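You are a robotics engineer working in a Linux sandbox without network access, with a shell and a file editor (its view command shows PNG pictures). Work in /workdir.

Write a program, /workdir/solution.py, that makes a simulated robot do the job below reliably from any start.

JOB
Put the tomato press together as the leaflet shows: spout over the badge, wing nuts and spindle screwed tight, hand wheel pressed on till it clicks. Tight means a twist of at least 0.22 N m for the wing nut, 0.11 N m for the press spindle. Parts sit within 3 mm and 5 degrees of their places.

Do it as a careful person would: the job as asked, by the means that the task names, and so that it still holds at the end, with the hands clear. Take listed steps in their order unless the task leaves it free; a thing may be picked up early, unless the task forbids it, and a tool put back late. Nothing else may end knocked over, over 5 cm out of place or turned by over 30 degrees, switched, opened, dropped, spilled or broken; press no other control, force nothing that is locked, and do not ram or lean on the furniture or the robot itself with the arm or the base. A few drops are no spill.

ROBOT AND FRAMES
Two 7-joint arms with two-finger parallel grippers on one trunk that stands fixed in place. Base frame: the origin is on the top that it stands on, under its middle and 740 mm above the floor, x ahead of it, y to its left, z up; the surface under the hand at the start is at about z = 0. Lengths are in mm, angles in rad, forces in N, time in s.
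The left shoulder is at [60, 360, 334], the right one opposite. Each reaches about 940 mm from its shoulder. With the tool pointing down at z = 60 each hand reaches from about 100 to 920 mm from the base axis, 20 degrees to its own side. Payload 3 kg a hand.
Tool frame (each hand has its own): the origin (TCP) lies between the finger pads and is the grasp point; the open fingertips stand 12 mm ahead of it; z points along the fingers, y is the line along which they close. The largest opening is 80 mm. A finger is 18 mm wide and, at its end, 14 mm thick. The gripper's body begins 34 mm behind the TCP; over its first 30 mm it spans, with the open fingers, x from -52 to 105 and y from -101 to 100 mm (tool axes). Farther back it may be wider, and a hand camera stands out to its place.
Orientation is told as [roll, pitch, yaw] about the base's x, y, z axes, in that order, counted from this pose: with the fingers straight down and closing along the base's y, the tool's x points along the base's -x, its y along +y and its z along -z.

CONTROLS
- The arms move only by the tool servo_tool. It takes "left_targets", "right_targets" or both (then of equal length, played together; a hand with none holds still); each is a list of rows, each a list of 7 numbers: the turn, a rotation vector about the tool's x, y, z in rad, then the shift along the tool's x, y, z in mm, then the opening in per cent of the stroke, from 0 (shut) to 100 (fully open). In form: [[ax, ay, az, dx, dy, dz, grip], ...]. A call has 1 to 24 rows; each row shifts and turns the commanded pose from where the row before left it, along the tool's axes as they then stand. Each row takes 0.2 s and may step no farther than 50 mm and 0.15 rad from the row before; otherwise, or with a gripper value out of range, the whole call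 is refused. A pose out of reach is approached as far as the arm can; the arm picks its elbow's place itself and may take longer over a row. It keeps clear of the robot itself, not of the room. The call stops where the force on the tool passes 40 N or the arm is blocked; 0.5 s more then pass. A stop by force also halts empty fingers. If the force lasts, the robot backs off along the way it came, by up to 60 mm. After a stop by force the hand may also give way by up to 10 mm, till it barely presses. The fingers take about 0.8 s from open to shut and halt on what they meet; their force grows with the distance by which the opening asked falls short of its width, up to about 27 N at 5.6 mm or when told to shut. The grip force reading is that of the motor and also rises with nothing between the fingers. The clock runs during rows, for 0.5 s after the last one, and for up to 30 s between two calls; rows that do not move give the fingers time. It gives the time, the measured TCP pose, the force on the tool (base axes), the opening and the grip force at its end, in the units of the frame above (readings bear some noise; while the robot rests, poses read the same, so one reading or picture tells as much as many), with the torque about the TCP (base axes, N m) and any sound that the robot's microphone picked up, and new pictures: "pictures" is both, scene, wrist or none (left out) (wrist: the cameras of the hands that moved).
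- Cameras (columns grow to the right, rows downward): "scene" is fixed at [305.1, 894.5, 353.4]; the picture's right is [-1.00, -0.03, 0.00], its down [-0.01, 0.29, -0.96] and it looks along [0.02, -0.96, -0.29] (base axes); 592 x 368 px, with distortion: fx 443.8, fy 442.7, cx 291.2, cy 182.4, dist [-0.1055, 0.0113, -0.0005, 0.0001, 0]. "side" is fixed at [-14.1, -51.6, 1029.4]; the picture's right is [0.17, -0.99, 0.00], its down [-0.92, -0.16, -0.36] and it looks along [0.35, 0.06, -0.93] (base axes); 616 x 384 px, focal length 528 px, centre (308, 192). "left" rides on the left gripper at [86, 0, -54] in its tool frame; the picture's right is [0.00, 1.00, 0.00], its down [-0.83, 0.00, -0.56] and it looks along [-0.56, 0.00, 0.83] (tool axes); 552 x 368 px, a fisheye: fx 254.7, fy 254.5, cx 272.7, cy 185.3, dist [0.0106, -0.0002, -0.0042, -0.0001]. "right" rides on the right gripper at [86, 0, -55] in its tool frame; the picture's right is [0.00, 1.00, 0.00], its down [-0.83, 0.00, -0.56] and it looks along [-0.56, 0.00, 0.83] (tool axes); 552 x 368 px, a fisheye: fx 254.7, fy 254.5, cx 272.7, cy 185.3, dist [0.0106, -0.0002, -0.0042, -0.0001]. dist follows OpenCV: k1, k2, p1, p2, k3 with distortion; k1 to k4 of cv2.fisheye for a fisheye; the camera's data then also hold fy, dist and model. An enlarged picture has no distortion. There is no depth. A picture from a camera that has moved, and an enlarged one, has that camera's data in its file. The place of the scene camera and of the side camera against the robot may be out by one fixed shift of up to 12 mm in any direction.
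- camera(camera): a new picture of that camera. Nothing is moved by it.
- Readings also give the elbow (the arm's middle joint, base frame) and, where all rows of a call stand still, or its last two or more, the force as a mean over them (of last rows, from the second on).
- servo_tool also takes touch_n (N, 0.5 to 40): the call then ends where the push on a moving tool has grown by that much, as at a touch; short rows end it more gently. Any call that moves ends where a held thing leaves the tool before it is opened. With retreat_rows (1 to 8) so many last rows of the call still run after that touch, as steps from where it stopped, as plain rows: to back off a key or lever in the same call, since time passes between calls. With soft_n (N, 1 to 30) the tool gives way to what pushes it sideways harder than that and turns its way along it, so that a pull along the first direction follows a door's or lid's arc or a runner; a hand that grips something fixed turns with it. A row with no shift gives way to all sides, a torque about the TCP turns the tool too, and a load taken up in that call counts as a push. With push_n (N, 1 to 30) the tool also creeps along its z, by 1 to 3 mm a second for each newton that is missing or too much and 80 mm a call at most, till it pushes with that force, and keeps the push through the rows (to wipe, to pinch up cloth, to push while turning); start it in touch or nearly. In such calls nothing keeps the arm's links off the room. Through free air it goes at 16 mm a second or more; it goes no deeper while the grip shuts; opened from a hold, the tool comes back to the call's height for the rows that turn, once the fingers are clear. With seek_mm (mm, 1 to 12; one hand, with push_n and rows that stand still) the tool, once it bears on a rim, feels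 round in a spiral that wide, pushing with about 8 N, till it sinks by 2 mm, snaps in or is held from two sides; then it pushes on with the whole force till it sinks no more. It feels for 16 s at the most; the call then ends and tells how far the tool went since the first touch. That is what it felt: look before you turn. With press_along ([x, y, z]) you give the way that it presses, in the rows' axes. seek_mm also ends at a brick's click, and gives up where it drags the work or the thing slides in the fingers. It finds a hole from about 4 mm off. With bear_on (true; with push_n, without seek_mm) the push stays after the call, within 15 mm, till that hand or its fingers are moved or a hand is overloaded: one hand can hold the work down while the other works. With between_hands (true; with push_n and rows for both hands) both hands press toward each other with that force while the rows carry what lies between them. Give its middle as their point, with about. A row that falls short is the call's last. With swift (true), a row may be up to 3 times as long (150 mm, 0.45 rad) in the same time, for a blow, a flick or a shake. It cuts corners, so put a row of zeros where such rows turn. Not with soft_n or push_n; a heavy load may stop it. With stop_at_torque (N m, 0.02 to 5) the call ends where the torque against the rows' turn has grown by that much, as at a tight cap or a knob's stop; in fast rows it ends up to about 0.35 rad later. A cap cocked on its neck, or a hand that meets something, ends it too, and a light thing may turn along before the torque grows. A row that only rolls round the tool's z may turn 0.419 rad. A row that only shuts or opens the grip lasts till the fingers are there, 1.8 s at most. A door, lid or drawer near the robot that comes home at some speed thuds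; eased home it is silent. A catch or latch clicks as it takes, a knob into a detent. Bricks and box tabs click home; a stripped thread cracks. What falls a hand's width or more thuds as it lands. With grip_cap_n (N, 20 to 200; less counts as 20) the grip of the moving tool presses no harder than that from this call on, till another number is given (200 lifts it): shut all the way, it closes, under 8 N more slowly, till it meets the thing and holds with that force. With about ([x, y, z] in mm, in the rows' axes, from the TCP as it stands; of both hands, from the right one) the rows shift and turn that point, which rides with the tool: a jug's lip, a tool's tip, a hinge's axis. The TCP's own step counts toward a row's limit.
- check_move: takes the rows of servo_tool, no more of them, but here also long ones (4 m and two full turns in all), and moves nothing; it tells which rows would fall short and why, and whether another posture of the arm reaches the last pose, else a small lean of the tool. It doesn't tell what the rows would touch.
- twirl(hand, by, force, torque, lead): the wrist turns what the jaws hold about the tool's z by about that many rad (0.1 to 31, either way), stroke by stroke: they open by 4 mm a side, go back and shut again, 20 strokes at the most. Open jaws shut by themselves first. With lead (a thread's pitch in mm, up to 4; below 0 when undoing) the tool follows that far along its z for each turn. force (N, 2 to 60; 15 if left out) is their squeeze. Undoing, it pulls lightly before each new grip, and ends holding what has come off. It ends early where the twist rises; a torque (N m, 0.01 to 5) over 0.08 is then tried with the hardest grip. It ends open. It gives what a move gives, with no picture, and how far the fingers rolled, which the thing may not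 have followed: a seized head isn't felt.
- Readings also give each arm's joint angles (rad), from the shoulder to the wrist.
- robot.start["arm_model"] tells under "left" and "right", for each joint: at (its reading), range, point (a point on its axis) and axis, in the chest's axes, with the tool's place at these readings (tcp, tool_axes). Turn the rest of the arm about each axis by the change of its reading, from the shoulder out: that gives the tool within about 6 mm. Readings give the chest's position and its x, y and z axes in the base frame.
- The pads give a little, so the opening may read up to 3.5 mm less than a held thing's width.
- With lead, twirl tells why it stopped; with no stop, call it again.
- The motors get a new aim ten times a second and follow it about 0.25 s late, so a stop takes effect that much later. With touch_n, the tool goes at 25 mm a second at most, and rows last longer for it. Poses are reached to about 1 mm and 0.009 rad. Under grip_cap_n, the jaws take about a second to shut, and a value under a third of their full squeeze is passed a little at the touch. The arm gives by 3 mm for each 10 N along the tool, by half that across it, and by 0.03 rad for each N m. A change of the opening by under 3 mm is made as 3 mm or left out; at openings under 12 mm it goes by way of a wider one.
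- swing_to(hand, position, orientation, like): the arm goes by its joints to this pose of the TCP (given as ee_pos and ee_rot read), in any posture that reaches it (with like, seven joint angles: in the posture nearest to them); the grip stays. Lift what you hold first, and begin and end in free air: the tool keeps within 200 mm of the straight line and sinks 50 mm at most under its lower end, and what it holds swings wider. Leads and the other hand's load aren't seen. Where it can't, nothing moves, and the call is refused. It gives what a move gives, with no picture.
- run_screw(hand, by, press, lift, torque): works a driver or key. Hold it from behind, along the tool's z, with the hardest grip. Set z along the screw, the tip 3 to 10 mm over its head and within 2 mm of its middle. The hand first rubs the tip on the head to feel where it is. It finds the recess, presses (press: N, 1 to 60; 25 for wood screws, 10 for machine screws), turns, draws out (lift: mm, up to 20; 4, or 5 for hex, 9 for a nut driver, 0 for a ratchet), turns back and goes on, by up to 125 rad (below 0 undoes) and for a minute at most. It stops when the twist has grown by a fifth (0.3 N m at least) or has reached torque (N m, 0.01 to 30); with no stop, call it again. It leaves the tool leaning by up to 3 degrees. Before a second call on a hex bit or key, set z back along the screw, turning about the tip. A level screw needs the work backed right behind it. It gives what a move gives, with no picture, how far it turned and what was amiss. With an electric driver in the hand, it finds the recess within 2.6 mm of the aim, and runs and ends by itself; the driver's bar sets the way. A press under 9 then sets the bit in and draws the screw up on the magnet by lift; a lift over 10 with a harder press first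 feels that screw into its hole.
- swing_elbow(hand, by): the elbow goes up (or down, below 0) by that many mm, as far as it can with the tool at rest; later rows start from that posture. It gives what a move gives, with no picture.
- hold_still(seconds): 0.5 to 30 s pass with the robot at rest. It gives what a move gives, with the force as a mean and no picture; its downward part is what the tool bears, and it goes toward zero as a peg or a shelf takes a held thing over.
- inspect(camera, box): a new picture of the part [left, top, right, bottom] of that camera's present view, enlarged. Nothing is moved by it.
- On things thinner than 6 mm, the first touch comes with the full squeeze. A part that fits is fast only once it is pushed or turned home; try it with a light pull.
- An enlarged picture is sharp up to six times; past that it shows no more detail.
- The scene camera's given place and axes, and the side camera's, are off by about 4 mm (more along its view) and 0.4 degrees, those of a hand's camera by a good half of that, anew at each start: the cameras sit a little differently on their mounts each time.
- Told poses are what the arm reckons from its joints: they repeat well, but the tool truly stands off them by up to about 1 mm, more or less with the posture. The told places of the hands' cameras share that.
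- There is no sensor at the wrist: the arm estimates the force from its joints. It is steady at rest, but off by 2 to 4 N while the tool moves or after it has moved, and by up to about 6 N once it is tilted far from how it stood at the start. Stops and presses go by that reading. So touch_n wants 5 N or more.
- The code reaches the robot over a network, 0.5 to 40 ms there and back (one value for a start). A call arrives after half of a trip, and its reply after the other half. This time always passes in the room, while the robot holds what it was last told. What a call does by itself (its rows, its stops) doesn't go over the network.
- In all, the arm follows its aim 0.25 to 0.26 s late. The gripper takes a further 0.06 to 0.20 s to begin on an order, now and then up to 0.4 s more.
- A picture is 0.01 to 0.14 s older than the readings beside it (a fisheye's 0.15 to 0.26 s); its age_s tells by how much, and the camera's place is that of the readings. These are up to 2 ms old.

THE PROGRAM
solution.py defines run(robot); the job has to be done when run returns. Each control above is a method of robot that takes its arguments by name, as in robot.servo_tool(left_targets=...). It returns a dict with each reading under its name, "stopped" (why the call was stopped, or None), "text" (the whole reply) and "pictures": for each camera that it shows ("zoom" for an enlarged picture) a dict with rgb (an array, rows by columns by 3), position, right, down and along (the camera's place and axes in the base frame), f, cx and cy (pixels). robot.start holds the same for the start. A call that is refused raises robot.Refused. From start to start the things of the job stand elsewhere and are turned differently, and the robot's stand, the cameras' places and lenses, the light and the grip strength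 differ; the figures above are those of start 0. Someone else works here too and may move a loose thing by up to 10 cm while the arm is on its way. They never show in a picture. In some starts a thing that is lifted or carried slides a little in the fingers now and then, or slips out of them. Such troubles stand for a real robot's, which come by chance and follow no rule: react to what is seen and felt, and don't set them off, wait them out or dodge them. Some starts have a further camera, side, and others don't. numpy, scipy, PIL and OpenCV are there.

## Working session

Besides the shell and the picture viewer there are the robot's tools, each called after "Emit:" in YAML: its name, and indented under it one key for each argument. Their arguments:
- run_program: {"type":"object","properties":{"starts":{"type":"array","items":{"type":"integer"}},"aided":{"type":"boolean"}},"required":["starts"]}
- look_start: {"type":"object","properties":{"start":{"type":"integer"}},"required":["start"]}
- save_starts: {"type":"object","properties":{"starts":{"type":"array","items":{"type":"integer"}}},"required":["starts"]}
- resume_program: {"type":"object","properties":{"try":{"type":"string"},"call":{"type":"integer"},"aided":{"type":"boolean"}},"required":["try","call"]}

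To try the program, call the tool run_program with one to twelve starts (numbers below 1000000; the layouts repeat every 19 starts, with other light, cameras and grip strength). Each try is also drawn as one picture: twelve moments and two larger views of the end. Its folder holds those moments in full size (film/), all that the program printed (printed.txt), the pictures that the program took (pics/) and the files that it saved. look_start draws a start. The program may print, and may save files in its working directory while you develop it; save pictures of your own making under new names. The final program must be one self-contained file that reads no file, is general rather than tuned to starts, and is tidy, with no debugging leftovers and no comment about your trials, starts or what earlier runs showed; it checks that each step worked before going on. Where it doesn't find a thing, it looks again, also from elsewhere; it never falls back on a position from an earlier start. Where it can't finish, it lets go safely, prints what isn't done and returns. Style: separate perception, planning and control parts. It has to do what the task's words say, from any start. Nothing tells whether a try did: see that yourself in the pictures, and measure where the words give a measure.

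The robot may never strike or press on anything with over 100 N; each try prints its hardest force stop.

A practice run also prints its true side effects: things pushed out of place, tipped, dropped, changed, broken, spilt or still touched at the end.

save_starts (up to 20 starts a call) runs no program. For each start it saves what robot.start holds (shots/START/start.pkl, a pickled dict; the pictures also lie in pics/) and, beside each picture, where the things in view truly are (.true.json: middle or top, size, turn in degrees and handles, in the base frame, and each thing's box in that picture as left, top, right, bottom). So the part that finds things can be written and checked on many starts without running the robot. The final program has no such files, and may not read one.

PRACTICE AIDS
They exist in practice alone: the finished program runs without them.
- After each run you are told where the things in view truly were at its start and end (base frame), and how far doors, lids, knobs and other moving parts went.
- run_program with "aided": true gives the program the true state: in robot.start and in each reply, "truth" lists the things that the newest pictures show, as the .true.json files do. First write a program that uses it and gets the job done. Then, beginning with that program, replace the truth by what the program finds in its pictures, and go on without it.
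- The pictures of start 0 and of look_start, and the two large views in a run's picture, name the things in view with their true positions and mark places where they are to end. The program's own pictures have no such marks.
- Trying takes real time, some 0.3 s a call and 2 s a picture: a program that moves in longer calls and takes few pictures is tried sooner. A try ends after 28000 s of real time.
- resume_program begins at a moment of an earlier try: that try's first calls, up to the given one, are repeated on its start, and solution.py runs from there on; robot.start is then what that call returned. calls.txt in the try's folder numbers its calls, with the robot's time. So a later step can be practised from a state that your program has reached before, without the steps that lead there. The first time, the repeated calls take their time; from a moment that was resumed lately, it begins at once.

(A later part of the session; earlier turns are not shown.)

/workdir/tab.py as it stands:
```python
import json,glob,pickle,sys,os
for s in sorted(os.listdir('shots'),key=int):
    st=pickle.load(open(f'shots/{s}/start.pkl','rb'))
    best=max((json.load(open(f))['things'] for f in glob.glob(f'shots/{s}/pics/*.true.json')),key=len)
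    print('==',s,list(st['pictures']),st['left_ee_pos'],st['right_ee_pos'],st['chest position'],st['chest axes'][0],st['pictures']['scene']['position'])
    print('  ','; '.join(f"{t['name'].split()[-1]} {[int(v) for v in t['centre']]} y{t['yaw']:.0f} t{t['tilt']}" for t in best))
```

```bash
cd /workdir && for f in dev/log.py dev/y5.py dev/mk.py dev/z2.py dev/z3.py dev/z4.py dev/z5.py dev/p1.py dev/p2.py dev/p3.py dev/truth.py dev/l.sh dev/par.sh build.py dev/sub.py; do echo "### $f"; cat $f; done
```

```text
### dev/log.py


import pickle as _pk, time as _tm, os as _os
np.set_printoptions(suppress=True,linewidth=220,precision=2,floatmode='fixed')
_L=dict(f=None,n=0,calls=0,t=0,robot=None)
def note(*a):
    if _L['f'] is None: _L['f']=open('log.txt','w')
    print('[%d]'%_L['calls'],*[('%.3f'%x if isinstance(x,float) else x) for x in a],file=_L['f'],flush=True)
def show(views,items,others=()):
    names={id(v):k for k,v in SHAPES.items()};names[id(FINGER)]='finger';nm=lambda L:[(names[id(s)],p) for s,p in L]
    _pk.dump(([(int(v.rgb.sum()),v.pose,v.focal,v.centre,nm(v.blockers),v.wood) for v in views],nm(items),nm(others)),open('d%03d_%d_%s.pkl'%(_L['n']+1,_L['calls'],names[id(items[0][0])]),'wb'))
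    for v in views:
        im=v.rgb[:,:,::-1].astype(np.float32);g=200/max(np.percentile(im,97),1)
        im=np.clip(255*(im*g/255)**0.75,0,255).astype(np.uint8).copy()
        for sh,pose in items:
            p,t=visible_edges(sh,pose,v,others)
            for u in v.project(apply(pose,p)): cv2.circle(im,(int(round(u[0]*16)),int(round(u[1]*16))),14,(0,255,0),-1,cv2.LINE_AA,4)
        _L['n']+=1;cv2.imwrite('s%03d_%d.jpg'%(_L['n'],_L['calls']),im)
class Counted:
    def __init__(s,r,first=0): s.r=r;s.start=r.start;s.Refused=r.Refused;_L['calls']=first;s.last=r.start
    def fill(s):
        s.start=dict(s.start);s.start['pictures']={k:s.r.camera(camera=k)['pictures'][k] for k in SIDES};_L['calls']+=2;return s
    def __getattr__(s,k):
        f=getattr(s.r,k)
        def g(**kw):
            _L['calls']+=1
            r=f(**kw)
            if 'left_ee_pos' in r: s.last=r
            st=[l for l in r.get('text','').split('\n') if l.startswith('stops so far') or 'sound' in l.lower() or 'heard' in l.lower()]
            if st and st!=_L.get('st'): note('  REPLY',st)
            if st: _L['st']=st
            for t in r.get('truth',[]):
                key=(t['name'],*t['centre'],t['yaw'] if t['name'].split()[-1] in('base','basin','nut','crossbar','spindle') else 0,t.get('tilt'))
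                if key not in _L.setdefault('seen',set()):
                    if _L['calls']>60: note('    TRUTH',*key)
                    _L['seen'].add(key)
            if _L.get('g') is None: _L['g']=open('moves.txt','w')
            side=kw.get('hand') or kw.get('camera') or ('left' if 'left_targets' in kw else 'right' if 'right_targets' in kw else None)
            if side in SIDES and k!='inspect' and side+'_ee_pos' in r: print(_L['calls'],k[:5],side[0],len(kw.get(side+'_targets',())),*[np.array(r[side+'_'+x]) for x in ('ee_pos','ee_rot','joint angles','ft_force')],r[side+'_finger_gap'],{a:b for a,b in kw.items() if a[-2:] in('_n','mm') or a=='stop_at_torque'} or '',(r['stopped'] or '')[:70],[l for l in r['text'].split('\n') if 'sound' in l.lower() or 'heard' in l.lower()] or '',file=_L['g'],flush=True)
            return r
        return g
def tell(robot,kinds=None):
    r=robot.camera(camera='side')
    for t in r.get('truth',[]):
        if kinds is None or any(k in t['name'] for k in kinds): note('  TRUTH',t['name'],t['centre'],t['yaw'],t['tilt'],t.get('foot_top_z'))
def save_state(tag,rig,extra=None):
    sc=rig.scene;f=lambda L:[(b.kind,b.pose,b.seat) for b in L]
    _pk.dump(dict(calls=_L['calls'],loose=f(sc.loose),built=f(sc.built),boards=f(sc.boards),others=f(sc.others),walls=sc.walls,extra=extra,
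        arms={s:dict(mount_error=a.mount_error,wood=a.wood,opening=a.opening,grip=a.grip,load_width=a.load_width,load=sc.loose.index(a.load) if a.load else None) for s,a in rig.arms.items()}),open('state_%04d_%s.pkl'%(_L['calls'],tag),'wb'))
def load_state(rig,S):
    sc=rig.scene
    def f(L):
        out=[Body(k,p) for k,p,_ in L]
        for b,x in zip(out,L): b.seat=x[2]
        return out
    sc.loose,sc.built,sc.boards,sc.others,sc.walls=f(S['loose']),f(S['built']),f(S['boards']),f(S['others']),S['walls']
    for s,a in rig.arms.items():
        for k,v in S['arms'][s].items(): setattr(a,k,v)
        a.load=None if a.load is None else sc.loose[a.load]
### dev/y5.py
def run(robot):
    robot=Counted(robot)
    sc=Scene();rig=Rig(robot,sc);ob=Observer(rig);hd=Handler(rig,ob)
    for a in rig.arms.values():
        a.move(placed(a.pose,[430,max(a.pose[1,3],-350),370]));a.calibrate()
    ob.survey([f.kind for f in LEAFLET_STEPS])
    for fit in LEAFLET_STEPS[:10]:
        save_state(fit.kind,rig)
        body=[b for b in sc.loose if b.kind==fit.kind][0]
        for rep in range(5):
            H=rig.heights([body]);sp={s:rig.space(a,H,PARKED[rig.other(a).side]) for s,a in rig.arms.items()}
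            goal=goal_of(fit,sc.part(fit.mate))
            m=MovePlanner(body,sp).first_move(goal,stands_for(body,sc,H),spots_for(body,sc,H))
            note('=====',fit.kind,m.side,m.pick.grasp.lean,m.cost,m.place is goal,m.pick.opening,m.put.opening,m.put.rise)
            arm=rig.take_turn(m.side)
            try: tool=hd.approach(arm,body,m.pick)
            except Trouble as e:
                note('TROUBLE',e);ob.survey([fit.kind]);body=[b for b in sc.loose if b.kind==fit.kind][0];continue
            if tool is None: continue
            hd.pick(arm,body,m.pick,tool)
            hd.put(arm,m.put,m.place);hd.let_go(arm,m.put);ob.examine(arm,body)
            note('off',(inverse(sc.part(fit.mate).pose)@body.pose)[:3,3]-fit.seat,yaw_of(inverse(sc.built[0].pose)@body.pose))
            if m.place is goal: break
        sc.build(body)
    save_state('end',rig)
### dev/mk.py
"""mk.py state.pkl extra.py: solution.py that resumes from a saved state"""
import sys,glob,base64,pickle
src=''.join(open(f).read() for f in sorted(glob.glob('src/*.py'))+['dev/log.py'])
raw=open(sys.argv[1],'rb').read()
src+='\nimport base64\nSTATE=_pk.loads(base64.b64decode(%r))\n'%base64.b64encode(raw).decode()
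src+='''def resumed(robot):
    robot=Counted(robot,STATE['calls']).fill();sc=Scene();rig=Rig(robot,sc);load_state(rig,STATE);ob=Observer(rig)
    return robot,sc,rig,ob,Handler(rig,ob)
'''
open('solution.py','w').write(src+''.join(open(f).read() for f in sys.argv[2:]))
compile(open('solution.py').read(),'s','exec');print('call',pickle.loads(raw)['calls'])
### dev/z2.py
def run(robot):
    robot,sc,rig,ob,hd=resumed(robot)
    for fit in LEAFLET_STEPS[len(sc.built)-1:10]:
        save_state(fit.kind,rig)
        body=[b for b in sc.loose if b.kind==fit.kind][0]
        for rep in range(5):
            H=rig.heights([body]);sp={s:rig.space(a,H,PARKED[rig.other(a).side]) for s,a in rig.arms.items()}
            goal=goal_of(fit,sc.part(fit.mate))
            m=MovePlanner(body,sp).first_move(goal,stands_for(body,sc,H),spots_for(body,sc,H))
            note('=====',fit.kind,m.side,m.pick.grasp.lean,m.cost,m.place is goal,m.pick.opening,m.put.opening,m.put.rise)
            arm=rig.take_turn(m.side)
            try: tool=hd.approach(arm,body,m.pick)
            except Trouble as e:
                note('TROUBLE',e);ob.survey([fit.kind]);body=[b for b in sc.loose if b.kind==fit.kind][0];continue
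            if tool is None: continue
            hd.pick(arm,body,m.pick,tool)
            hd.put(arm,m.put,m.place);hd.let_go(arm,m.put);ob.examine(arm,body)
            note('off',(inverse(sc.part(fit.mate).pose)@body.pose)[:3,3]-fit.seat,yaw_of(inverse(sc.built[0].pose)@body.pose))
            if m.place is goal: break
        sc.build(body)
    save_state('end',rig)
### dev/z3.py
def run(robot):
    robot,sc,rig,ob,hd=resumed(robot)
    for x in COLUMNS[:1]:
        body=[b for b in sc.loose if b.kind=="nut"][1];base=sc.built[0]
        for rep in range(3):
            H=rig.heights([body]);sp={s:rig.space(a,H,PARKED[rig.other(a).side]) for s,a in rig.arms.items()}
            goal=Place(all_yaws(shift(*apply(base.pose,(x,0,153)))),3,support=base)
            m=MovePlanner(body,sp).first_move(goal,[],[])
            note('=====',m.side,m.pick.grasp.lean,m.pick.grasp.width,m.cost,m.pick.opening,m.put.opening,m.put.rise,m.pick.tool[2,:3],m.put.tool[2,:3])
            arm=rig.take_turn(m.side)
            tool=hd.approach(arm,body,m.pick)
            if tool is not None: break
        hd.pick(arm,body,m.pick,tool)
        hd.put(arm,m.put,m.place)
        save_state('nutheld',rig,extra=m.put._asdict()|dict(grasp=tuple(m.put.grasp)))
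        hd.let_go(arm,m.put);ob.examine(arm,body)
        note('off',(inverse(base.pose)@body.pose)[:3,3],tilt_of(body.pose))
        sc.build(body)
        save_state('nutrests',rig)
### dev/z4.py
def brief(r): return ' | '.join(l for l in r['text'].split('\n') if not any(k in l for k in ('_ee_','joint','elbow','chest','truth','_finger','_ft_','_torque')))[:600]
def run(robot):
    robot,sc,rig,ob,hd=resumed(robot)
    body=sc.built.pop();sc.loose.append(body);base=sc.built[0]
    body.pose=shift(*apply(base.pose,(82,0,154.6)))@rot_z(math.radians(70))
    for rep in range(3):
        H=rig.heights([body]);sp={s:rig.space(a,H,PARKED[rig.other(a).side]) for s,a in rig.arms.items()}
        P=MovePlanner(body,sp);pl=Place(look_alikes('nut',body.pose),straight=True)
        holds=[(P._best_hold(s,pl,0),s) for s in SIDES];note([(h and (h.cost,h.joints),s) for h,s in holds])
        hold,side=min((x for x in holds if x[0]),key=lambda x:x[0].cost)
        arm=rig.take_turn(side)
        tool=hd.approach(arm,body,hold)
        if tool is not None: break
    hd.reach(arm,body,tool)
    save_state('around',rig,extra=side)
    arm.shut_gently(41.5);note('shut',arm.gap,arm.force,arm.joints)
    for by in (3.2,9.5,31,31):
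        r=robot.twirl(hand=side,by=by,force=15,lead=1.25,torque=0.3);arm.read(r);note(brief(r),arm.pose[:3,3],arm.gap,arm.joints,arm.force,arm.torque)
        tell(robot,['nut'])
        if r['stopped']: break
### dev/z5.py
def brief(r): return ' | '.join(l for l in r['text'].split('\n') if not any(k in l for k in ('_ee_','joint','elbow','chest','truth','_finger','_ft_','_torque','mean f','stops so','t: ')))[:600]
def run(robot):
    robot,sc,rig,ob,hd=resumed(robot);arm=rig.arms['right'];arm.opening=arm.gap
    arm.rows([[0,0,-0.35,0,0,0]]*4);arm.set_opening(18);arm.rest(1);note('fork',arm.gap,arm.force,arm.torque,math.degrees(yaw_of(arm.pose)))
    for k in range(60):
        arm.rows([[0,0,0.1 if k<6 else 0.05,0,0,0]]);a=arm.torque[2];arm.rest(.5);note(k,arm.gap,'tool yaw %.1f'%math.degrees(yaw_of(arm.pose)),arm.force,a,arm.torque[2],brief(arm.reply))
        if arm.gap>30 or arm.torque[2]>1.6: break
    arm.set_opening(62);arm.rest(1);note('open',arm.torque,yaw_of(arm.pose))
### dev/p1.py
exec(open('/workdir/dev/vis.py').read());exec(open('/workdir/dev/truth.py').read())
def note(*a): pass
def found_scene(n):
    B,walls=pickle.load(open(f'/workdir/dev/found{n}.pkl','rb'));sc=Scene();sc.walls=walls
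    for k,p in B:
        b=Body(k,p);(sc.built if k=='base' else sc.others if k=='leaflet' else sc.boards if 'board' in k else sc.loose).append(b)
    for b in sc.boards+sc.built: b.pose[2,3]=0
    for b in sc.loose: sc.set_down(b)
    return sc
def plan_all(n,only=None):
    S=pickle.load(open(f'shots/{n%19}/start.pkl','rb'));sc=found_scene(n)
    K={s:Kinematics(s,S) for s in SIDES};out=[];T0=time.time()
    for fit in LEAFLET_STEPS:
        body=[b for b in sc.loose if b.kind==fit.kind][0]
        txt=fit.kind+'(%d):'%np.degrees(tilt_of(body.pose))
        goal=goal_of(fit,sc.part(fit.mate))
        for rep in range(4):
            if only and fit.kind not in only: body.pose=goal.poses[0];break
            t=time.time()
            H=HeightMap(sc.bodies([body]));sp={s:FreeSpace(H,sc.walls,K[s],K[o],PARKED[o]) for s,o in zip(SIDES,SIDES[::-1])}
            m=MovePlanner(body,sp).first_move(goal,stands_for(body,sc,H),spots_for(body,sc,H))
            if m is None: txt+=' NONE(%.0fs)'%(time.time()-t);body.pose=goal.poses[0];break
            txt+=' %s%d/%.1f'%(m.side[0],np.degrees(m.pick.grasp.lean),m.cost)+('' if m.place is goal else '>%s(%d)'%(m.place.support.kind[:3],m.put.part[2,3]))+('(%.0fs)'%(time.time()-t) if time.time()-t>8 else '')
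            body.pose=m.put.part
            if m.place is goal: break
        if not only or fit.kind in only: out.append(txt)
        sc.build(body)
    print(n,'%.0fs'%(time.time()-T0),' | '.join(out),flush=True)
if __name__=='__main__':
    for n in map(int,sys.argv[1:]): plan_all(n)
### dev/p2.py
exec(open('/workdir/dev/p1.py').read().split("if __name__")[0])
kind=sys.argv[1]
for n in map(int,sys.argv[2:]):
    S=pickle.load(open(f'shots/{n%19}/start.pkl','rb'));sc=found_scene(n)
    K={s:Kinematics(s,S) for s in SIDES}
    for fit in LEAFLET_STEPS:
        body=[b for b in sc.loose if b.kind==fit.kind][0];goal=goal_of(fit,sc.part(fit.mate))
        if fit.kind==kind:
            H=HeightMap(sc.bodies([body]));sp={s:FreeSpace(H,sc.walls,K[s],K[o],PARKED[o]) for s,o in zip(SIDES,SIDES[::-1])}
            P=MovePlanner(body,sp);st=P._place_at(body.pose);stands=stands_for(body,sc,H)
            print(n,body.middle.round(1),'z-row',body.pose[2,:3].round(2),'low %.1f'%body.surface(3.)[:,2].min(),'ground',sc.ground(body.middle[None]),'stands',[(s.support.kind[:3],int(s.poses[0][2,3])) for s in stands])
            for i,g in enumerate(P.grasps):
                f=P._fitting_holds(st,i)
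                if f: print('   ',i,int(np.degrees(g.lean)),g.width,len(f),[s[0] for s in SIDES if P._best_hold(s,st,i)],[(len(P._fitting_holds(e,i)),''.join(s[0] for s in SIDES if P._best_hold(s,e,i))) for e in [goal]+stands[:3]])
        body.pose=goal.poses[0];sc.build(body)
### dev/p3.py
exec(open('/workdir/dev/vis.py').read());exec(open('/workdir/dev/log.py').read().split('def note')[0]);exec('def load_state'+open('/workdir/dev/log.py').read().split('def load_state')[1])
class R: pass
def scene_of(f):
    r=R();r.scene=Scene();r.arms={};load_state(r,pickle.load(open(f,'rb')));return r.scene
if __name__=='__main__':
    sc=scene_of('runs/026_start23/state_0636_end.pkl');S=pickle.load(open('shots/4/start.pkl','rb'));K={s:Kinematics(s,S) for s in SIDES}
    nuts=[b for b in sc.loose if b.kind=='nut']
    for b,r in zip(nuts,('027','028')): b.pose=pickle.load(open(glob.glob(f'runs/{r}*/d*nut.pkl')[0],'rb'))[1][0][1];sc.set_down(b)
    for body in nuts:
        H=HeightMap(sc.bodies([body]));sp={s:FreeSpace(H,sc.walls,K[s],K[o],PARKED[o]) for s,o in zip(SIDES,SIDES[::-1])}
        t=time.time();G=improvised_grasps(body,H);print(len(G),time.time()-t)
        for g in G[::2]: T=body.pose@g.pose;print('  w%.1f c%.2f'%(g.width,g.cost),T[:3,2].round(2),(T[:3,3]-body.middle).round(1),'wing tip in tool',apply(inverse(g.pose),[(20.5,0,15),(-20.5,0,15)]).round(1).tolist())
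        base=sc.built[0]
        for x in COLUMNS:
            t=time.time();goal=Place(all_yaws(shift(*apply(base.pose,(x,0,153)))),3,support=base)
            m=MovePlanner(body,sp).first_move(goal,[],[]);print(m and (m.side,m.cost,m.pick.grasp.cost,m.pick.tool[:3,2],m.put.tool[:3,2]),time.time()-t)
### dev/truth.py
NAMES={'press base':'base','juice basin':'basin','draining disc':'disc','pierced drum':'drum','pressing plate':'plate','thrust button':'button','press crossbar':'crossbar','column sleeve':'sleeve','washer':'washer','wing nut':'nut','press spindle':'spindle','hand wheel':'wheel','press leaflet':'leaflet'}
def truth_scene(things):
    sc=Scene()
    for t in things:
        k=NAMES.get(t['name'])
        if not k: continue
        yaw=math.radians(t['yaw']+(90 if k=='leaflet' else 0))
        b=Body(k,shift(*t['centre'])@rot_z(yaw)@rot_x(math.radians(t['tilt']))@shift(*-SHAPES[k].middle))
        (sc.built if k=='base' else sc.others if k=='leaflet' else sc.loose).append(b)
    s=sorted((b.middle for b in sc.loose if b.kind=='sleeve'),key=lambda p:-p[1])
    w=sorted((b.middle for b in sc.loose if b.kind=='washer'),key=lambda p:-p[1])
    d=s[0]+s[1]-w[0]-w[1];a=math.atan2(d[1],d[0])-math.atan2(-15,180)
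    peg=shift(s[0][0],s[0][1],0)@rot_z(a)@shift(-20,-100)
    c=np.round(peg[:2,3]/10)*10
    sc.boards=[Body('peg board',peg),Body('drying board',shift(c[0]+3,c[1]+542))]
    sc.walls=(740+c[0]-340,-635+c[1]+250)
    return sc
### dev/l.sh
#!/bin/bash
# l.sh run [from call] : compact log
cat /workdir/runs/$1*/log.txt | sed 's/np.float64//g;s/array//g;s/  */ /g;s/\[ /[/g;s/stopped in row \([0-9]*\) ([a-z]* hand): the force on the tool changed /touch\1/' | awk -v f=${2:-0} -F'[][]' '$2>=f' | grep -vE "^\[[0-9]+\] (survey|edge|leaflet|drying board|peg board|mount) " | cut -c1-${W:-170}
### dev/par.sh
#!/bin/bash
# par.sh script "args1" "args2"
export OMP_NUM_THREADS=1 OPENBLAS_NUM_THREADS=1
timeout 560 python3 $1 $2 > /tmp/o1 2>&1 & timeout 560 python3 $1 $3 >/tmp/o2 2>&1; wait; cat /tmp/o1 /tmp/o2 | sed 's/np.float64//g'
### build.py
import sys,glob
"""build.py [extra files]: concatenates src/*.py (without the task, if an extra file is given) into solution.py"""
extra=sys.argv[1:]
files=sorted(glob.glob('src/*.py'))
open('solution.py','w').write(''.join(open(f).read() for f in files+extra))
### dev/sub.py
def sub(f,*pairs):
    s=open(f).read()
    for a,b in zip(pairs[::2],pairs[1::2]):
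        assert a in s,(f,a)
        s=s.replace(a,b,1)
    open(f,'w').write(s)
def cut(f,a,b,new):
    s=open(f).read();i=s.index(a);j=s.index(b,i) if b else len(s)
    open(f,'w').write(s[:i]+new+s[j:])
```

```bash
cd /workdir && ls runs shots v | head -120; cat runs/032_start23/log.txt | head -40 | cut -c1-200; ls dev/found*; cat dev/vis.py dev/fake.py
```

```text
runs:
002_start0
003_start0
004_start0
005_start0
006_start0
007_start0
008_start0
009_start0
010_start4
010_start7
011_start4
011_start7
012_start15
012_start9
013_start0
014_start0
015_start0
016_start0
017_start0
017_start8
018_start8
019_start21
019_start28
020_start21
020_start23
020_start25
020_start26
020_start28
020_start30
020_start32
020_start33
020_start35
020_start36
021_start23
022_start23
023_start23
024_start23
025_start23
026_start23
027_start23
028_start23
029_start23
030_start23
031_start23
032_start23

shots:
0
1
10
11
12
13
14
15
16
17
18
2
3
4
5
6
7
8
9

v:
a.jpg
a.png
b.png
c.png
cal.pkl
cal2.pkl
s721.pkl
[724]   REPLY ['stops so far: 1, the hardest at 40 N']
[724]     TRUTH press base 297.000 57.000 78.000 -95.000 0
[724]     TRUTH juice basin 287.000 57.000 31.000 -95.000 0
[724]     TRUTH pierced drum 300.000 57.000 55.000 0 0
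[724]     TRUTH pressing plate 300.000 58.000 76.000 0 0
[724]     TRUTH thrust button 300.000 58.000 107.000 0 0
[724]     TRUTH press crossbar 298.000 58.000 140.000 -95.000 0
[724]     TRUTH column sleeve 305.000 140.000 73.000 0 0
[724]     TRUTH washer 270.000 -94.000 18.000 0 0
[724]     TRUTH column sleeve 290.000 -24.000 73.000 0 0
[724]     TRUTH washer 290.000 -25.000 145.000 0 0
[724]     TRUTH wing nut 291.000 -24.000 157.000 51.000 0
[724]     TRUTH wing nut 312.000 -248.000 16.000 -136.000 90
[724]     TRUTH press spindle 235.000 -226.000 20.000 -79.000 90
[724]     TRUTH hand wheel 337.000 -328.000 22.000 0 0
[724]     TRUTH white peg board 340.000 -200.000 21.000 0 0
[724]     TRUTH press leaflet 614.000 76.000 133.000 0 0
[726] fork 17.800 [-1.00 -1.40  0.40] [ 0.27 -0.13 -0.22] -128.720
[728] 0 17.800 tool yaw -134.4 [-1.10 -1.20  1.10] -0.240 -0.240 
[730] 1 17.800 tool yaw -140.4 [-1.30 -1.20  0.50] -0.150 -0.160 
[732] 2 17.800 tool yaw -146.2 [-0.30 -2.20  1.30] -0.200 -0.200 
[734] 3 17.800 tool yaw -151.7 [-1.10 -0.60  0.50] -0.160 -0.160 
[736] 4 17.800 tool yaw -157.6 [-1.40 -1.00  0.90] -0.140 -0.140 
[738] 5 17.800 tool yaw -163.4 [-1.10 -2.90  0.70] -0.180 -0.180 
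[740] 6 18.500 tool yaw -166.0 [-0.90 -2.40  0.60] -0.100 -0.110 
[741]     TRUTH wing nut 291.000 -24.000 157.000 42.000 0
[742] 7 18.200 tool yaw -169.0 [-1.20 -2.40  0.10] -0.190 -0.180 
[744] 8 18.200 tool yaw -171.8 [-1.40 -1.70  0.50] -0.150 -0.140 
[746] 9 18.500 tool yaw -174.6 [-1.00 -1.30  0.10] -0.060 -0.070 
[747]     TRUTH wing nut 291.000 -24.000 157.000 40.000 0
[748]     TRUTH wing nut 291.000 -24.000 157.000 39.000 0
[748] 10 17.200 tool yaw -177.1 [-0.90 -3.20  0.90] 0.300 0.290 
[749]     TRUTH wing nut 291.000 -24.000 157.000 37.000 0
[750] 11 17.200 tool yaw -179.6 [-0.20 -1.30 -1.30] 0.450 0.330 
[751]     TRUTH wing nut 291.000 -24.000 157.000 34.000 0
[752] 12 17.200 tool yaw 177.4 [-0.50 -0.80 -1.10] 0.510 0.380 
[753]     TRUTH wing nut 291.000 -24.000 157.000 32.000 0
[754] 13 17.500 tool yaw 174.7 [-2.00 -2.50  2.10] 0.560 0.360 
[755]     TRUTH wing nut 291.000 -24.000 157.000 30.000 0
[756]     TRUTH wing nut 291.000 -24.000 157.000 29.000 0
dev/found21.pkl
dev/found23.pkl
dev/found25.pkl
dev/found26.pkl
dev/found28.pkl
dev/found30.pkl
dev/found32.pkl
dev/found33.pkl
dev/found35.pkl
dev/found36.pkl
import glob,sys,json,pickle,time
sys.path.insert(0,'/workdir/dev');sys.path.insert(0,'/workdir')
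import util,mont
exec(''.join(open(f).read() for f in sorted(glob.glob('/workdir/src/*.py'))))
np.set_printoptions(suppress=True,linewidth=200,precision=3)
def view_of(f,fix=np.eye(4)):
    c=util.load(f);return View(c['rgb'],camera_pose(c)@fix,c['f'],(c['cx']-.5,c['cy']-.5))
def draw(v,items,scale=1.,gain=None,crop=None):
    im=v.rgb[:,:,::-1].astype(np.float32);g=gain or 200/np.percentile(im,97)
    im=cv2.resize(np.clip(255*(im*g/255)**0.75,0,255).astype(np.uint8),None,fx=scale,fy=scale,interpolation=cv2.INTER_CUBIC)
    allu=[]
    for sh,pose in items:
        p,t=visible_edges(sh,pose,v)
        U=(v.project(apply(pose,p))+.5)*scale-.5;allu.append(U)
        for u in U: cv2.circle(im,(int(round(u[0]*16)),int(round(u[1]*16))),14,(0,255,0),-1,cv2.LINE_AA,4)
    if crop and len(allu[0]):
        lo=np.maximum(allu[0].min(0)-crop,0).astype(int);hi=(allu[0].max(0)+crop).astype(int);im=im[lo[1]:hi[1],lo[0]:hi[0]]
    return im
def bundle(items,fix,spreads=(4,3,2,1.5,1,0.7,.5,.35,.35)):
    """items: [shape,pose,[views],doubt]; views carry .told"""
    for sp in spreads:
        for it in range(4):
            n=len(items);A=np.zeros((6*n+6,)*2);b=np.zeros(6*n+6)
            for k,(sh,pose,views,doubt) in enumerate(items):
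                piv=apply(pose,sh.middle);s=slice(6*k,6*k+6);A[s,s]+=np.diag(1/np.square(doubt))
                for v in views:
                    v.pose=v.told@fix
                    a,c=edge_equations(v,pose,visible_edges(sh,pose,v),sp,piv)
                    R=v.pose[:3,:3];d=piv-v.eye;D=np.array([[0,-d[2],d[1]],[d[2],0,-d[0]],[-d[1],d[0],0]])
                    M=np.zeros((6,6*n+6));M[:,s]=np.eye(6);M[:3,-6:-3]=-R;M[3:,-6:-3]=D@R;M[3:,-3:]=-R
                    A+=M.T@a@M;b+=M.T@c
            A[-6:,-6:]+=np.diag([1e4]*3+[.1]*3)
            x=np.linalg.solve(A,b)
            for k,i in enumerate(items): i[1]=nudged(i[1],x[6*k:6*k+6],apply(i[1],i[0].middle))
            fix=fix@shift(*x[-3:])@turn(x[-6:-3])
    for i in items:
        for v in i[2]: v.pose=v.told@fix
    return fix
def profile(pose,views,rmax,zmin,zmax,s):
    rs=np.arange(0,rmax,s);zs=np.arange(zmax,zmin,-s);a=circle_of(72);out=[]
    P=np.stack(np.broadcast_arrays(rs[None,:,None]*np.cos(a),rs[None,:,None]*np.sin(a),zs[:,None,None]),-1);T=np.c_[-np.sin(a),np.cos(a),0*a]
    W=apply(pose,P);acc=0
    for v in views:
        u=v.project(W);d=unit(v.project(W+.2*T@pose[:3,:3].T)-u);acc=acc+(v.edge_strength(u,d)**2).mean(-1)
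    im=cv2.cvtColor((np.clip(acc/acc.max(),0,1)**1.5*255).astype(np.uint8),cv2.COLOR_GRAY2BGR)
    from scipy.ndimage import maximum_filter
    pk=np.argwhere((acc==maximum_filter(acc,int(1.2/s)*2+1))&(acc>.4*acc.max()))
    return im,[(round(float(rs[j]),1),round(float(zs[i]),1),round(float(acc[i,j]/len(views)),2)) for i,j in pk]
def plane(v,frame,x0,x1,y0,y1,s,grid=5):
    xs=np.arange(x0,x1,s);ys=np.arange(y1,y0,-s);P=np.stack(np.broadcast_arrays(xs[None],ys[:,None],0.),-1)
    im=look_up(v.rgb,v.project(apply(frame,P)))[:,:,::-1].astype(np.float32);im=np.clip(255*(im/np.percentile(im,98))**.7,0,255).astype(np.uint8).copy()
    for x in np.arange(np.ceil(x0/grid)*grid,x1,grid):
        k=int(round((x-x0)/s));im[::4,k:k+1]=(255,255,0);cv2.putText(im,'%g'%x,(k+1,10),0,.33,(255,0,0))
    for y in np.arange(np.ceil(y0/grid)*grid,y1,grid):
        k=int(round((y1-y)/s));im[k:k+1,::4]=(255,255,0);cv2.putText(im,'%g'%y,(0,k-1),0,.33,(255,0,0))
    return im
def note(*a): pass
def show(*a): pass
_IDX={}
def load_dump(f):
    """views, items, others of a dNNN dump"""
    import os
    d=os.path.dirname(f)
    if d not in _IDX:
        _IDX[d]={}
        for p in glob.glob(d+'/pics/*zoom*.png'): _IDX[d][int(cv2.imread(p).sum())]=p
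    V,I,O=pickle.load(open(f,'rb'));S=dict(SHAPES,finger=FINGER);g=lambda L:[(S[n],p) for n,p in L];views=[]
    for s,pose,fo,c,b,w in V:
        v=View(cv2.imread(_IDX[d][s])[:,:,::-1].copy(),pose,fo,c,g(b));v.wood=w;views.append(v)
    return views,g(I),g(O)
import pickle,json,glob
class Fake:
    class Refused(Exception): pass
    def __init__(s,n):
        s.start=pickle.load(open(f'/workdir/shots/{n}/start.pkl','rb'))
        s.start['truth']=max((json.load(open(f))['things'] for f in glob.glob(f'/workdir/shots/{n}/pics/*.true.json')),key=len)
        s.K={k:Kinematics(k,s.start) for k in SIDES};s.q={k:np.array(s.start[k+'_joint angles']) for k in SIDES};s.gap={k:80. for k in SIDES};s.n=0;s.zooms=0
    def rep(s,stop=None):
        s.n+=1;r={'stopped':stop,'text':'','t':s.n}
        for k in SIDES:
            T=s.K[k].tool(s.q[k]);r.update({k+'_ee_pos':T[:3,3],k+'_ee_rot':angles_of(T),k+'_joint angles':s.q[k],k+'_finger_gap':s.gap[k],k+'_finger_force':0,k+'_ft_force':[0,0,0],k+'_torque':[0,0,0]})
        return r
    def swing_to(s,hand,position,orientation,like):
        s.q[hand]=np.array(like);return s.rep()
    def servo_tool(s,**kw):
        for k in SIDES:
            T=s.K[k].tool(s.q[k]);rows=kw.get(k+'_targets',[]);assert len(rows)<=24
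            for r in rows:
                assert np.linalg.norm(r[3:6])<=50 and (np.linalg.norm(r[:3])<=.15 or (abs(r[2])<.419 and not r[0] and not r[1])),r
                T=T@shift(*r[3:6])@turn(r[:3]);q=s.K[k].follow(s.q[k],T)
                if q is None or s.K[k].slack(q)<0: return s.rep('out of reach')
                s.q[k]=q;s.gap[k]=r[6]*.8
        return s.rep()
    def hold_still(s,**k): return s.rep()
    def inspect(s,camera,box):
        s.zooms+=1;r=s.rep();T=s.K[camera].tool(s.q[camera])@CAMERA_MOUNT
        r['pictures']={'zoom':dict(rgb=np.zeros((60,60,3),np.uint8),position=T[:3,3],right=T[:3,0],down=T[:3,1],along=T[:3,2],f=60.,cx=30,cy=30)};return r
    camera=hold_still
```

View /workdir/start0/pics/000_side.png

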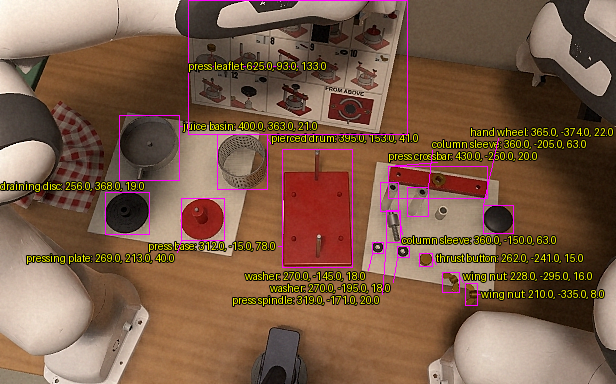

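```bash
cd /workdir && W=330 dev/l.sh 030 700 | grep -v "TRUTH \(press\|juice\|pierced\|thrust\|column\|hand\|white\|washer\)" | head -40; sed -n 40,75p runs/032_start23/log.txt | grep -v TRUTH | cut -c1-120; python3 tab.py 2>/dev/null | head -30 | cut -c1-200
```

```text
[701] swing off right [-0.17 -0.56 1.18 2.62 0.69 0.89 -2.33] [0.05 0.05 -0.05 0.01 -0.07 -0.04 0.05] [-0.06 -0.53 -0.17]
[707] press [297.73 54.89 0.51] -1.658 moved [-1.20 -3.01 0.54] 0.615
[707] examine nut [289.91 -26.40 163.61] 0.000 moved [-2.06 -2.62 -1.36] 0.752
[711] settle 3 [-0.49 -0.30 0.11] 0.003
[712] down False [-0.31 0.10 0.19] [-0.80 -1.70 0.20]
[713] shut 40.600 [-0.80 4.70 2.20] [-0.24 -0.38 1.29 2.67 0.60 0.68 -2.26]
[714] TRUTH wing nut 291.000 -24.000 164.000 -113.000 0
[714] t: 950.8 | left_mean force: [1.72, -0.78, 0.97] | right_mean force: [0.87, -2.01, 0.65] | stops so far: 1, the hardest at 40 N | fingers rolled: 3.194 | strokes: 2 [289.30 -24.80 171.80] 61.700 [-0.33 -0.51 1.39 2.65 0.76 0.76 0.83] [0.10 -1.70 0.30] [0.38 0.06 -0.18]
[715] TRUTH wing nut [291.0, -24.0, 164.0] -113.000 0 [154.0, 174.0]
[715] TRUTH wing nut [312.0, -248.0, 16.0] -136.000 90 [2.0, 29.0]
[716] TRUTH wing nut 291.000 -24.000 162.000 62.000 0
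[716] t: 992.7 | left_mean force: [1.11, 0.54, 0.94] | right_mean force: [0.0, -1.07, -0.78] | stops so far: 1, the hardest at 40 N | fingers rolled: 9.495 | strokes: 4 [290.10 -24.60 168.90] 61.700 [0.07 -0.18 0.94 2.69 0.28 0.59 1.24] [-0.20 -1.20 0.20] [0.28 0.07 -0.23]
[717] TRUTH wing nut [291.0, -24.0, 162.0] 62.000 0 [152.0, 172.0]
[717] TRUTH wing nut [312.0, -248.0, 16.0] -136.000 90 [2.0, 29.0]
[718] TRUTH wing nut 291.000 -24.000 159.000 -177.000 0
[718] t: 1058.5 | left_mean force: [0.48, 0.5, -0.64] | right_mean force: [-0.42, -1.2, -0.07] | stops so far: 1, the hardest at 40 N | fingers rolled: 16.755 | strokes: 6 [289.90 -24.60 163.10] 61.700 [-0.30 -0.34 1.34 2.66 0.59 0.66 2.08] [-0.80 -1.60 0.50] [0.37 -0.02 -0.17]
[719] TRUTH wing nut [291.0, -24.0, 159.0] -177.000 0 [149.0, 169.0]
[719] TRUTH wing nut [312.0, -248.0, 16.0] -136.000 90 [2.0, 29.0]
[720] TRUTH wing nut 291.000 -24.000 157.000 51.000 0
[720] t: 1109.2 | left_mean force: [2.09, -0.5, -0.17] | right_mean force: [-0.67, -1.58, 0.51] | stops so far: 1, the hardest at 40 N | fingers rolled: 8.709 | strokes: 5 | stopped: the twist at the wrist rose to the torque asked for [289.80 -24.70 162.60] 62.400 [0.02 -0.17 0.99 2.69 0.30 0.57 1.26] [-0.60 -1.60 0.50] [0.35 -0
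[721] TRUTH wing nut [291.0, -24.0, 157.0] 51.000 0 [147.0, 167.0]
[721] TRUTH wing nut [312.0, -248.0, 16.0] -136.000 90 [2.0, 29.0]
[756] 14 17.500 tool yaw 171.9 [-1.60 -1.60  1.10] 0.580 0.430 
[758] 15 17.800 tool yaw 169.3 [ 1.10 -0.50 -0.80] 0.540 0.370 
[760] 16 16.800 tool yaw 166.8 [-0.60 -1.60 -0.20] 0.670 0.640 
[762] 17 16.200 tool yaw 164.1 [-1.80 -2.30  1.10] 0.750 0.710 
[764] 18 16.200 tool yaw 161.2 [-0.80 -2.30  0.80] 0.770 0.690 
[766] 19 16.200 tool yaw 158.1 [-2.60 -4.40  4.00] 0.990 0.730 
[768] 20 16.200 tool yaw 155.3 [-2.90 -4.00  4.50] 1.040 0.790 
[770] 21 16.500 tool yaw 152.8 [ 0.60 -0.40 -2.90] 0.980 0.820 
[772] 22 16.500 tool yaw 149.8 [-1.60 -1.20 -0.70] 1.020 0.870 
[774] 23 17.200 tool yaw 147.0 [-1.10 -4.40  3.50] 1.130 0.750 
[776] 24 17.500 tool yaw 144.2 [ 2.20  0.10 -7.00] 1.130 0.910 
[778] 25 17.800 tool yaw 141.3 [ 2.20 -0.40 -3.10] 1.230 0.950 
[780] 26 18.500 tool yaw 138.5 [-0.70 -3.70  0.70] 1.300 0.960 
== 0 ['scene', 'right', 'left', 'side'] [542.4, 7.6, 349.5] [513.7, -392.2, 296.8] [0.1, -0.0, 334.0] [1.0, 0.0004, 0.0] [305.1 894.5 353.4]
   base [312, -15, 78] y-170 t0; basin [400, 363, 21] y-90 t0; disc [256, 368, 19] y-90 t0; drum [395, 153, 41] y-177 t0; plate [269, 213, 40] y-90 t0; button [262, -241, 15] y-120 t0; crossbar [430, 
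== 1 ['scene', 'right', 'left', 'side'] [611.7, 273.8, 322.5] [556.1, -272.2, 306.1] [-0.0, 0.1, 334.0] [1.0, 0.0004, 0.0] [302.  942.5 364.5]
   base [241, 51, 78] y161 t0; basin [399, 408, 21] y-87 t0; disc [259, 391, 19] y12 t0; drum [422, 254, 41] y-87 t0; plate [277, 251, 40] y-87 t0; button [221, -258, 15] y68 t0; crossbar [419, -248, 
== 2 ['scene', 'right', 'left', 'side'] [624.1, 32.9, 309.8] [385.4, -380.7, 318.7] [0.0, -0.0, 334.0] [1.0, 0.0004, 0.0] [349.3 837.6 435.8]
   base [217, -16, 78] y-6 t0; basin [429, 303, 21] y-88 t0; disc [255, 338, 19] y-74 t0; drum [447, 152, 40] y-9 t9; plate [268, 216, 40] y-91 t0; button [271, -323, 15] y40 t0; crossbar [422, -227, 
== 3 ['scene', 'right', 'left', 'side'] [606.8, 263.8, 280.7] [599.8, -270.5, 343.7] [-0.1, -0.2, 334.0] [1.0, 0.0, 0.0] [ 16.2 940.5 330.1]
   base [245, 57, 78] y165 t0; basin [454, 403, 21] y-78 t0; disc [259, 405, 19] y-87 t0; drum [425, 254, 41] y-87 t0; plate [278, 239, 40] y89 t0; button [234, -288, 15] y-14 t0; crossbar [439, -100,
== 4 ['scene', 'right', 'left', 'side'] [605.2, 198.3, 281.4] [523.6, -284.7, 274.3] [-0.1, -0.1, 334.1] [1.0, 0.0, 0.0] [ 345.  1254.   481.3]
   base [297, 57, 78] y-95 t0; basin [401, 410, 21] y-90 t0; disc [257, 415, 19] y-90 t0; drum [415, 255, 41] y-90 t0; plate [270, 260, 40] y-90 t0; button [205, -130, 12] y98 t90; crossbar [430, -200
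== 5 ['scene', 'right', 'left', 'side'] [552.6, 91.5, 273.8] [502.6, -276.8, 282.5] [-0.1, 0.0, 334.0] [1.0, 0.0, 0.0] [-90.7   7.3 881.8]
   base [278, 57, 78] y-18 t0; basin [472, 378, 21] y91 t0; disc [257, 415, 19] y-90 t0; drum [387, 235, 41] y-79 t0; plate [270, 260, 40] y-90 t0; button [290, -320, 15] y16 t0; crossbar [471, -257, 
== 6 ['scene', 'right', 'left', 'side'] [596.6, 33.7, 287.7] [479.4, -470.5, 280.7] [-0.1, 0.2, 333.9] [1.0, 0.0004, 0.0] [380.2 819.8 367.6]
   base [281, -49, 78] y-88 t0; basin [401, 310, 21] y-90 t0; disc [257, 315, 19] y-90 t0; drum [442, 127, 41] y-164 t0; plate [281, 157, 40] y-123 t0; button [238, -399, 15] y-177 t0; crossbar [430, 
== 7 ['scene', 'right', 'left', 'side'] [545.8, 125.2, 339.3] [621.0, -307.9, 330.9] [0.2, 0.1, 334.0] [1.0, 0.0004, 0.0] [311.  964.8 342.9]
   base [283, 59, 78] y-88 t0; basin [484, 405, 21] y106 t0; disc [301, 434, 19] y-63 t0; drum [436, 207, 41] y59 t0; plate [282, 279, 40] y-72 t0; button [249, -325, 15] y-126 t0; crossbar [441, -321
== 8 ['scene', 'right', 'left', 'side'] [558.3, 208.9, 272.1] [510.6, -293.1, 327.1] [-0.0, -0.1, 333.9] [1.0, 0.0004, 0.0] [199.7 923.2 333.3]
   base [285, 65, 78] y-90 t0; basin [401, 410, 21] y-90 t0; disc [257, 415, 19] y-90 t0; drum [406, 245, 41] y-68 t0; plate [270, 260, 40] y-90 t0; button [336, -269, 15] y28 t0; crossbar [430, -200,
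== 9 ['scene', 'right', 'left', 'side'] [557.9, -47.5, 280.1] [468.6, -481.3, 306.7] [0.1, 0.1, 333.8] [1.0, 0.0004, 0.0] [-93.2 -10.8 880. ]
   base [326, -50, 78] y3 t0; basin [440, 295, 21] y-26 t0; disc [257, 315, 19] y-90 t0; drum [440, 112, 41] y-60 t0; plate [270, 160, 40] y-90 t0; button [243, -392, 15] y-4 t0; crossbar [430, -300, 
== 10 ['scene', 'right', 'left', 'side'] [513.5, 215.4, 289.6] [520.2, -207.2, 280.7] [-0.2, 0.0, 334.0] [1.0, 0.0, 0.0] [588.3 923.8 386.1]
   base [322, 112, 78] y-100 t0; basin [401, 460, 21] y-90 t0; disc [257, 465, 19] y-90 t0; drum [410, 332, 41] y84 t0; plate [259, 344, 40] y85 t0; button [207, -205, 12] y-114 t84; crossbar [430, -1
== 11 ['scene', 'right', 'left', 'side'] [512.7, 269.4, 291.1] [485.0, -208.1, 293.5] [-0.1, -0.1, 334.2] [1.0, 0.0004, 0.0] [375.4 963.5 334.1]
   base [199, 116, 78] y94 t0; basin [351, 450, 21] y85 t0; disc [207, 465, 19] y-90 t0; drum [374, 321, 41] y-93 t0; plate [209, 295, 40] y121 t0; button [176, -209, 15] y118 t0; crossbar [380, -150,
== 12 ['scene', 'right', 'left', 'side'] [560.2, 237.9, 352.2] [530.7, -252.1, 277.5] [-0.0, -0.1, 334.0] [1.0, 0.0004, 0.0] [351.6 904.1 421.3]
   base [231, 61, 78] y89 t0; basin [354, 390, 21] y-78 t0; disc [207, 415, 19] y-90 t0; drum [365, 255, 41] y-90 t0; plate [220, 260, 40] y-90 t0; button [189, -260, 15] y-6 t0; crossbar [393, -223, 
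== 13 ['scene', 'right', 'left', 'side'] [543.3, 97.3, 337.8] [487.5, -390.6, 263.9] [-0.2, 0.1, 333.9] [1.0, 0.0004, 0.0] [460.5 861.7 436.8]
   base [303, 21, 78] y161 t0; basin [409, 362, 21] y79 t0; disc [207, 365, 19] y-90 t0; drum [384, 222, 41] y8 t0; plate [220, 210, 40] y-90 t0; button [173, -188, 15] y25 t0; crossbar [418, -212, 18
== 14 ['scene', 'right', 'left', 'side'] [639.2, 189.7, 260.8] [548.8, -337.7, 317.8] [0.0, 0.0, 334.0] [1.0, 0.0, 0.0] [221.1 934.4 492.2]
   base [228, 75, 78] y-6 t0; basin [401, 410, 21] y-90 t0; disc [257, 415, 19] y-90 t0; drum [397, 254, 41] y-107 t0; plate [270, 260, 40] y-90 t0; button [262, -291, 15] y-47 t0; crossbar [430, -200
```

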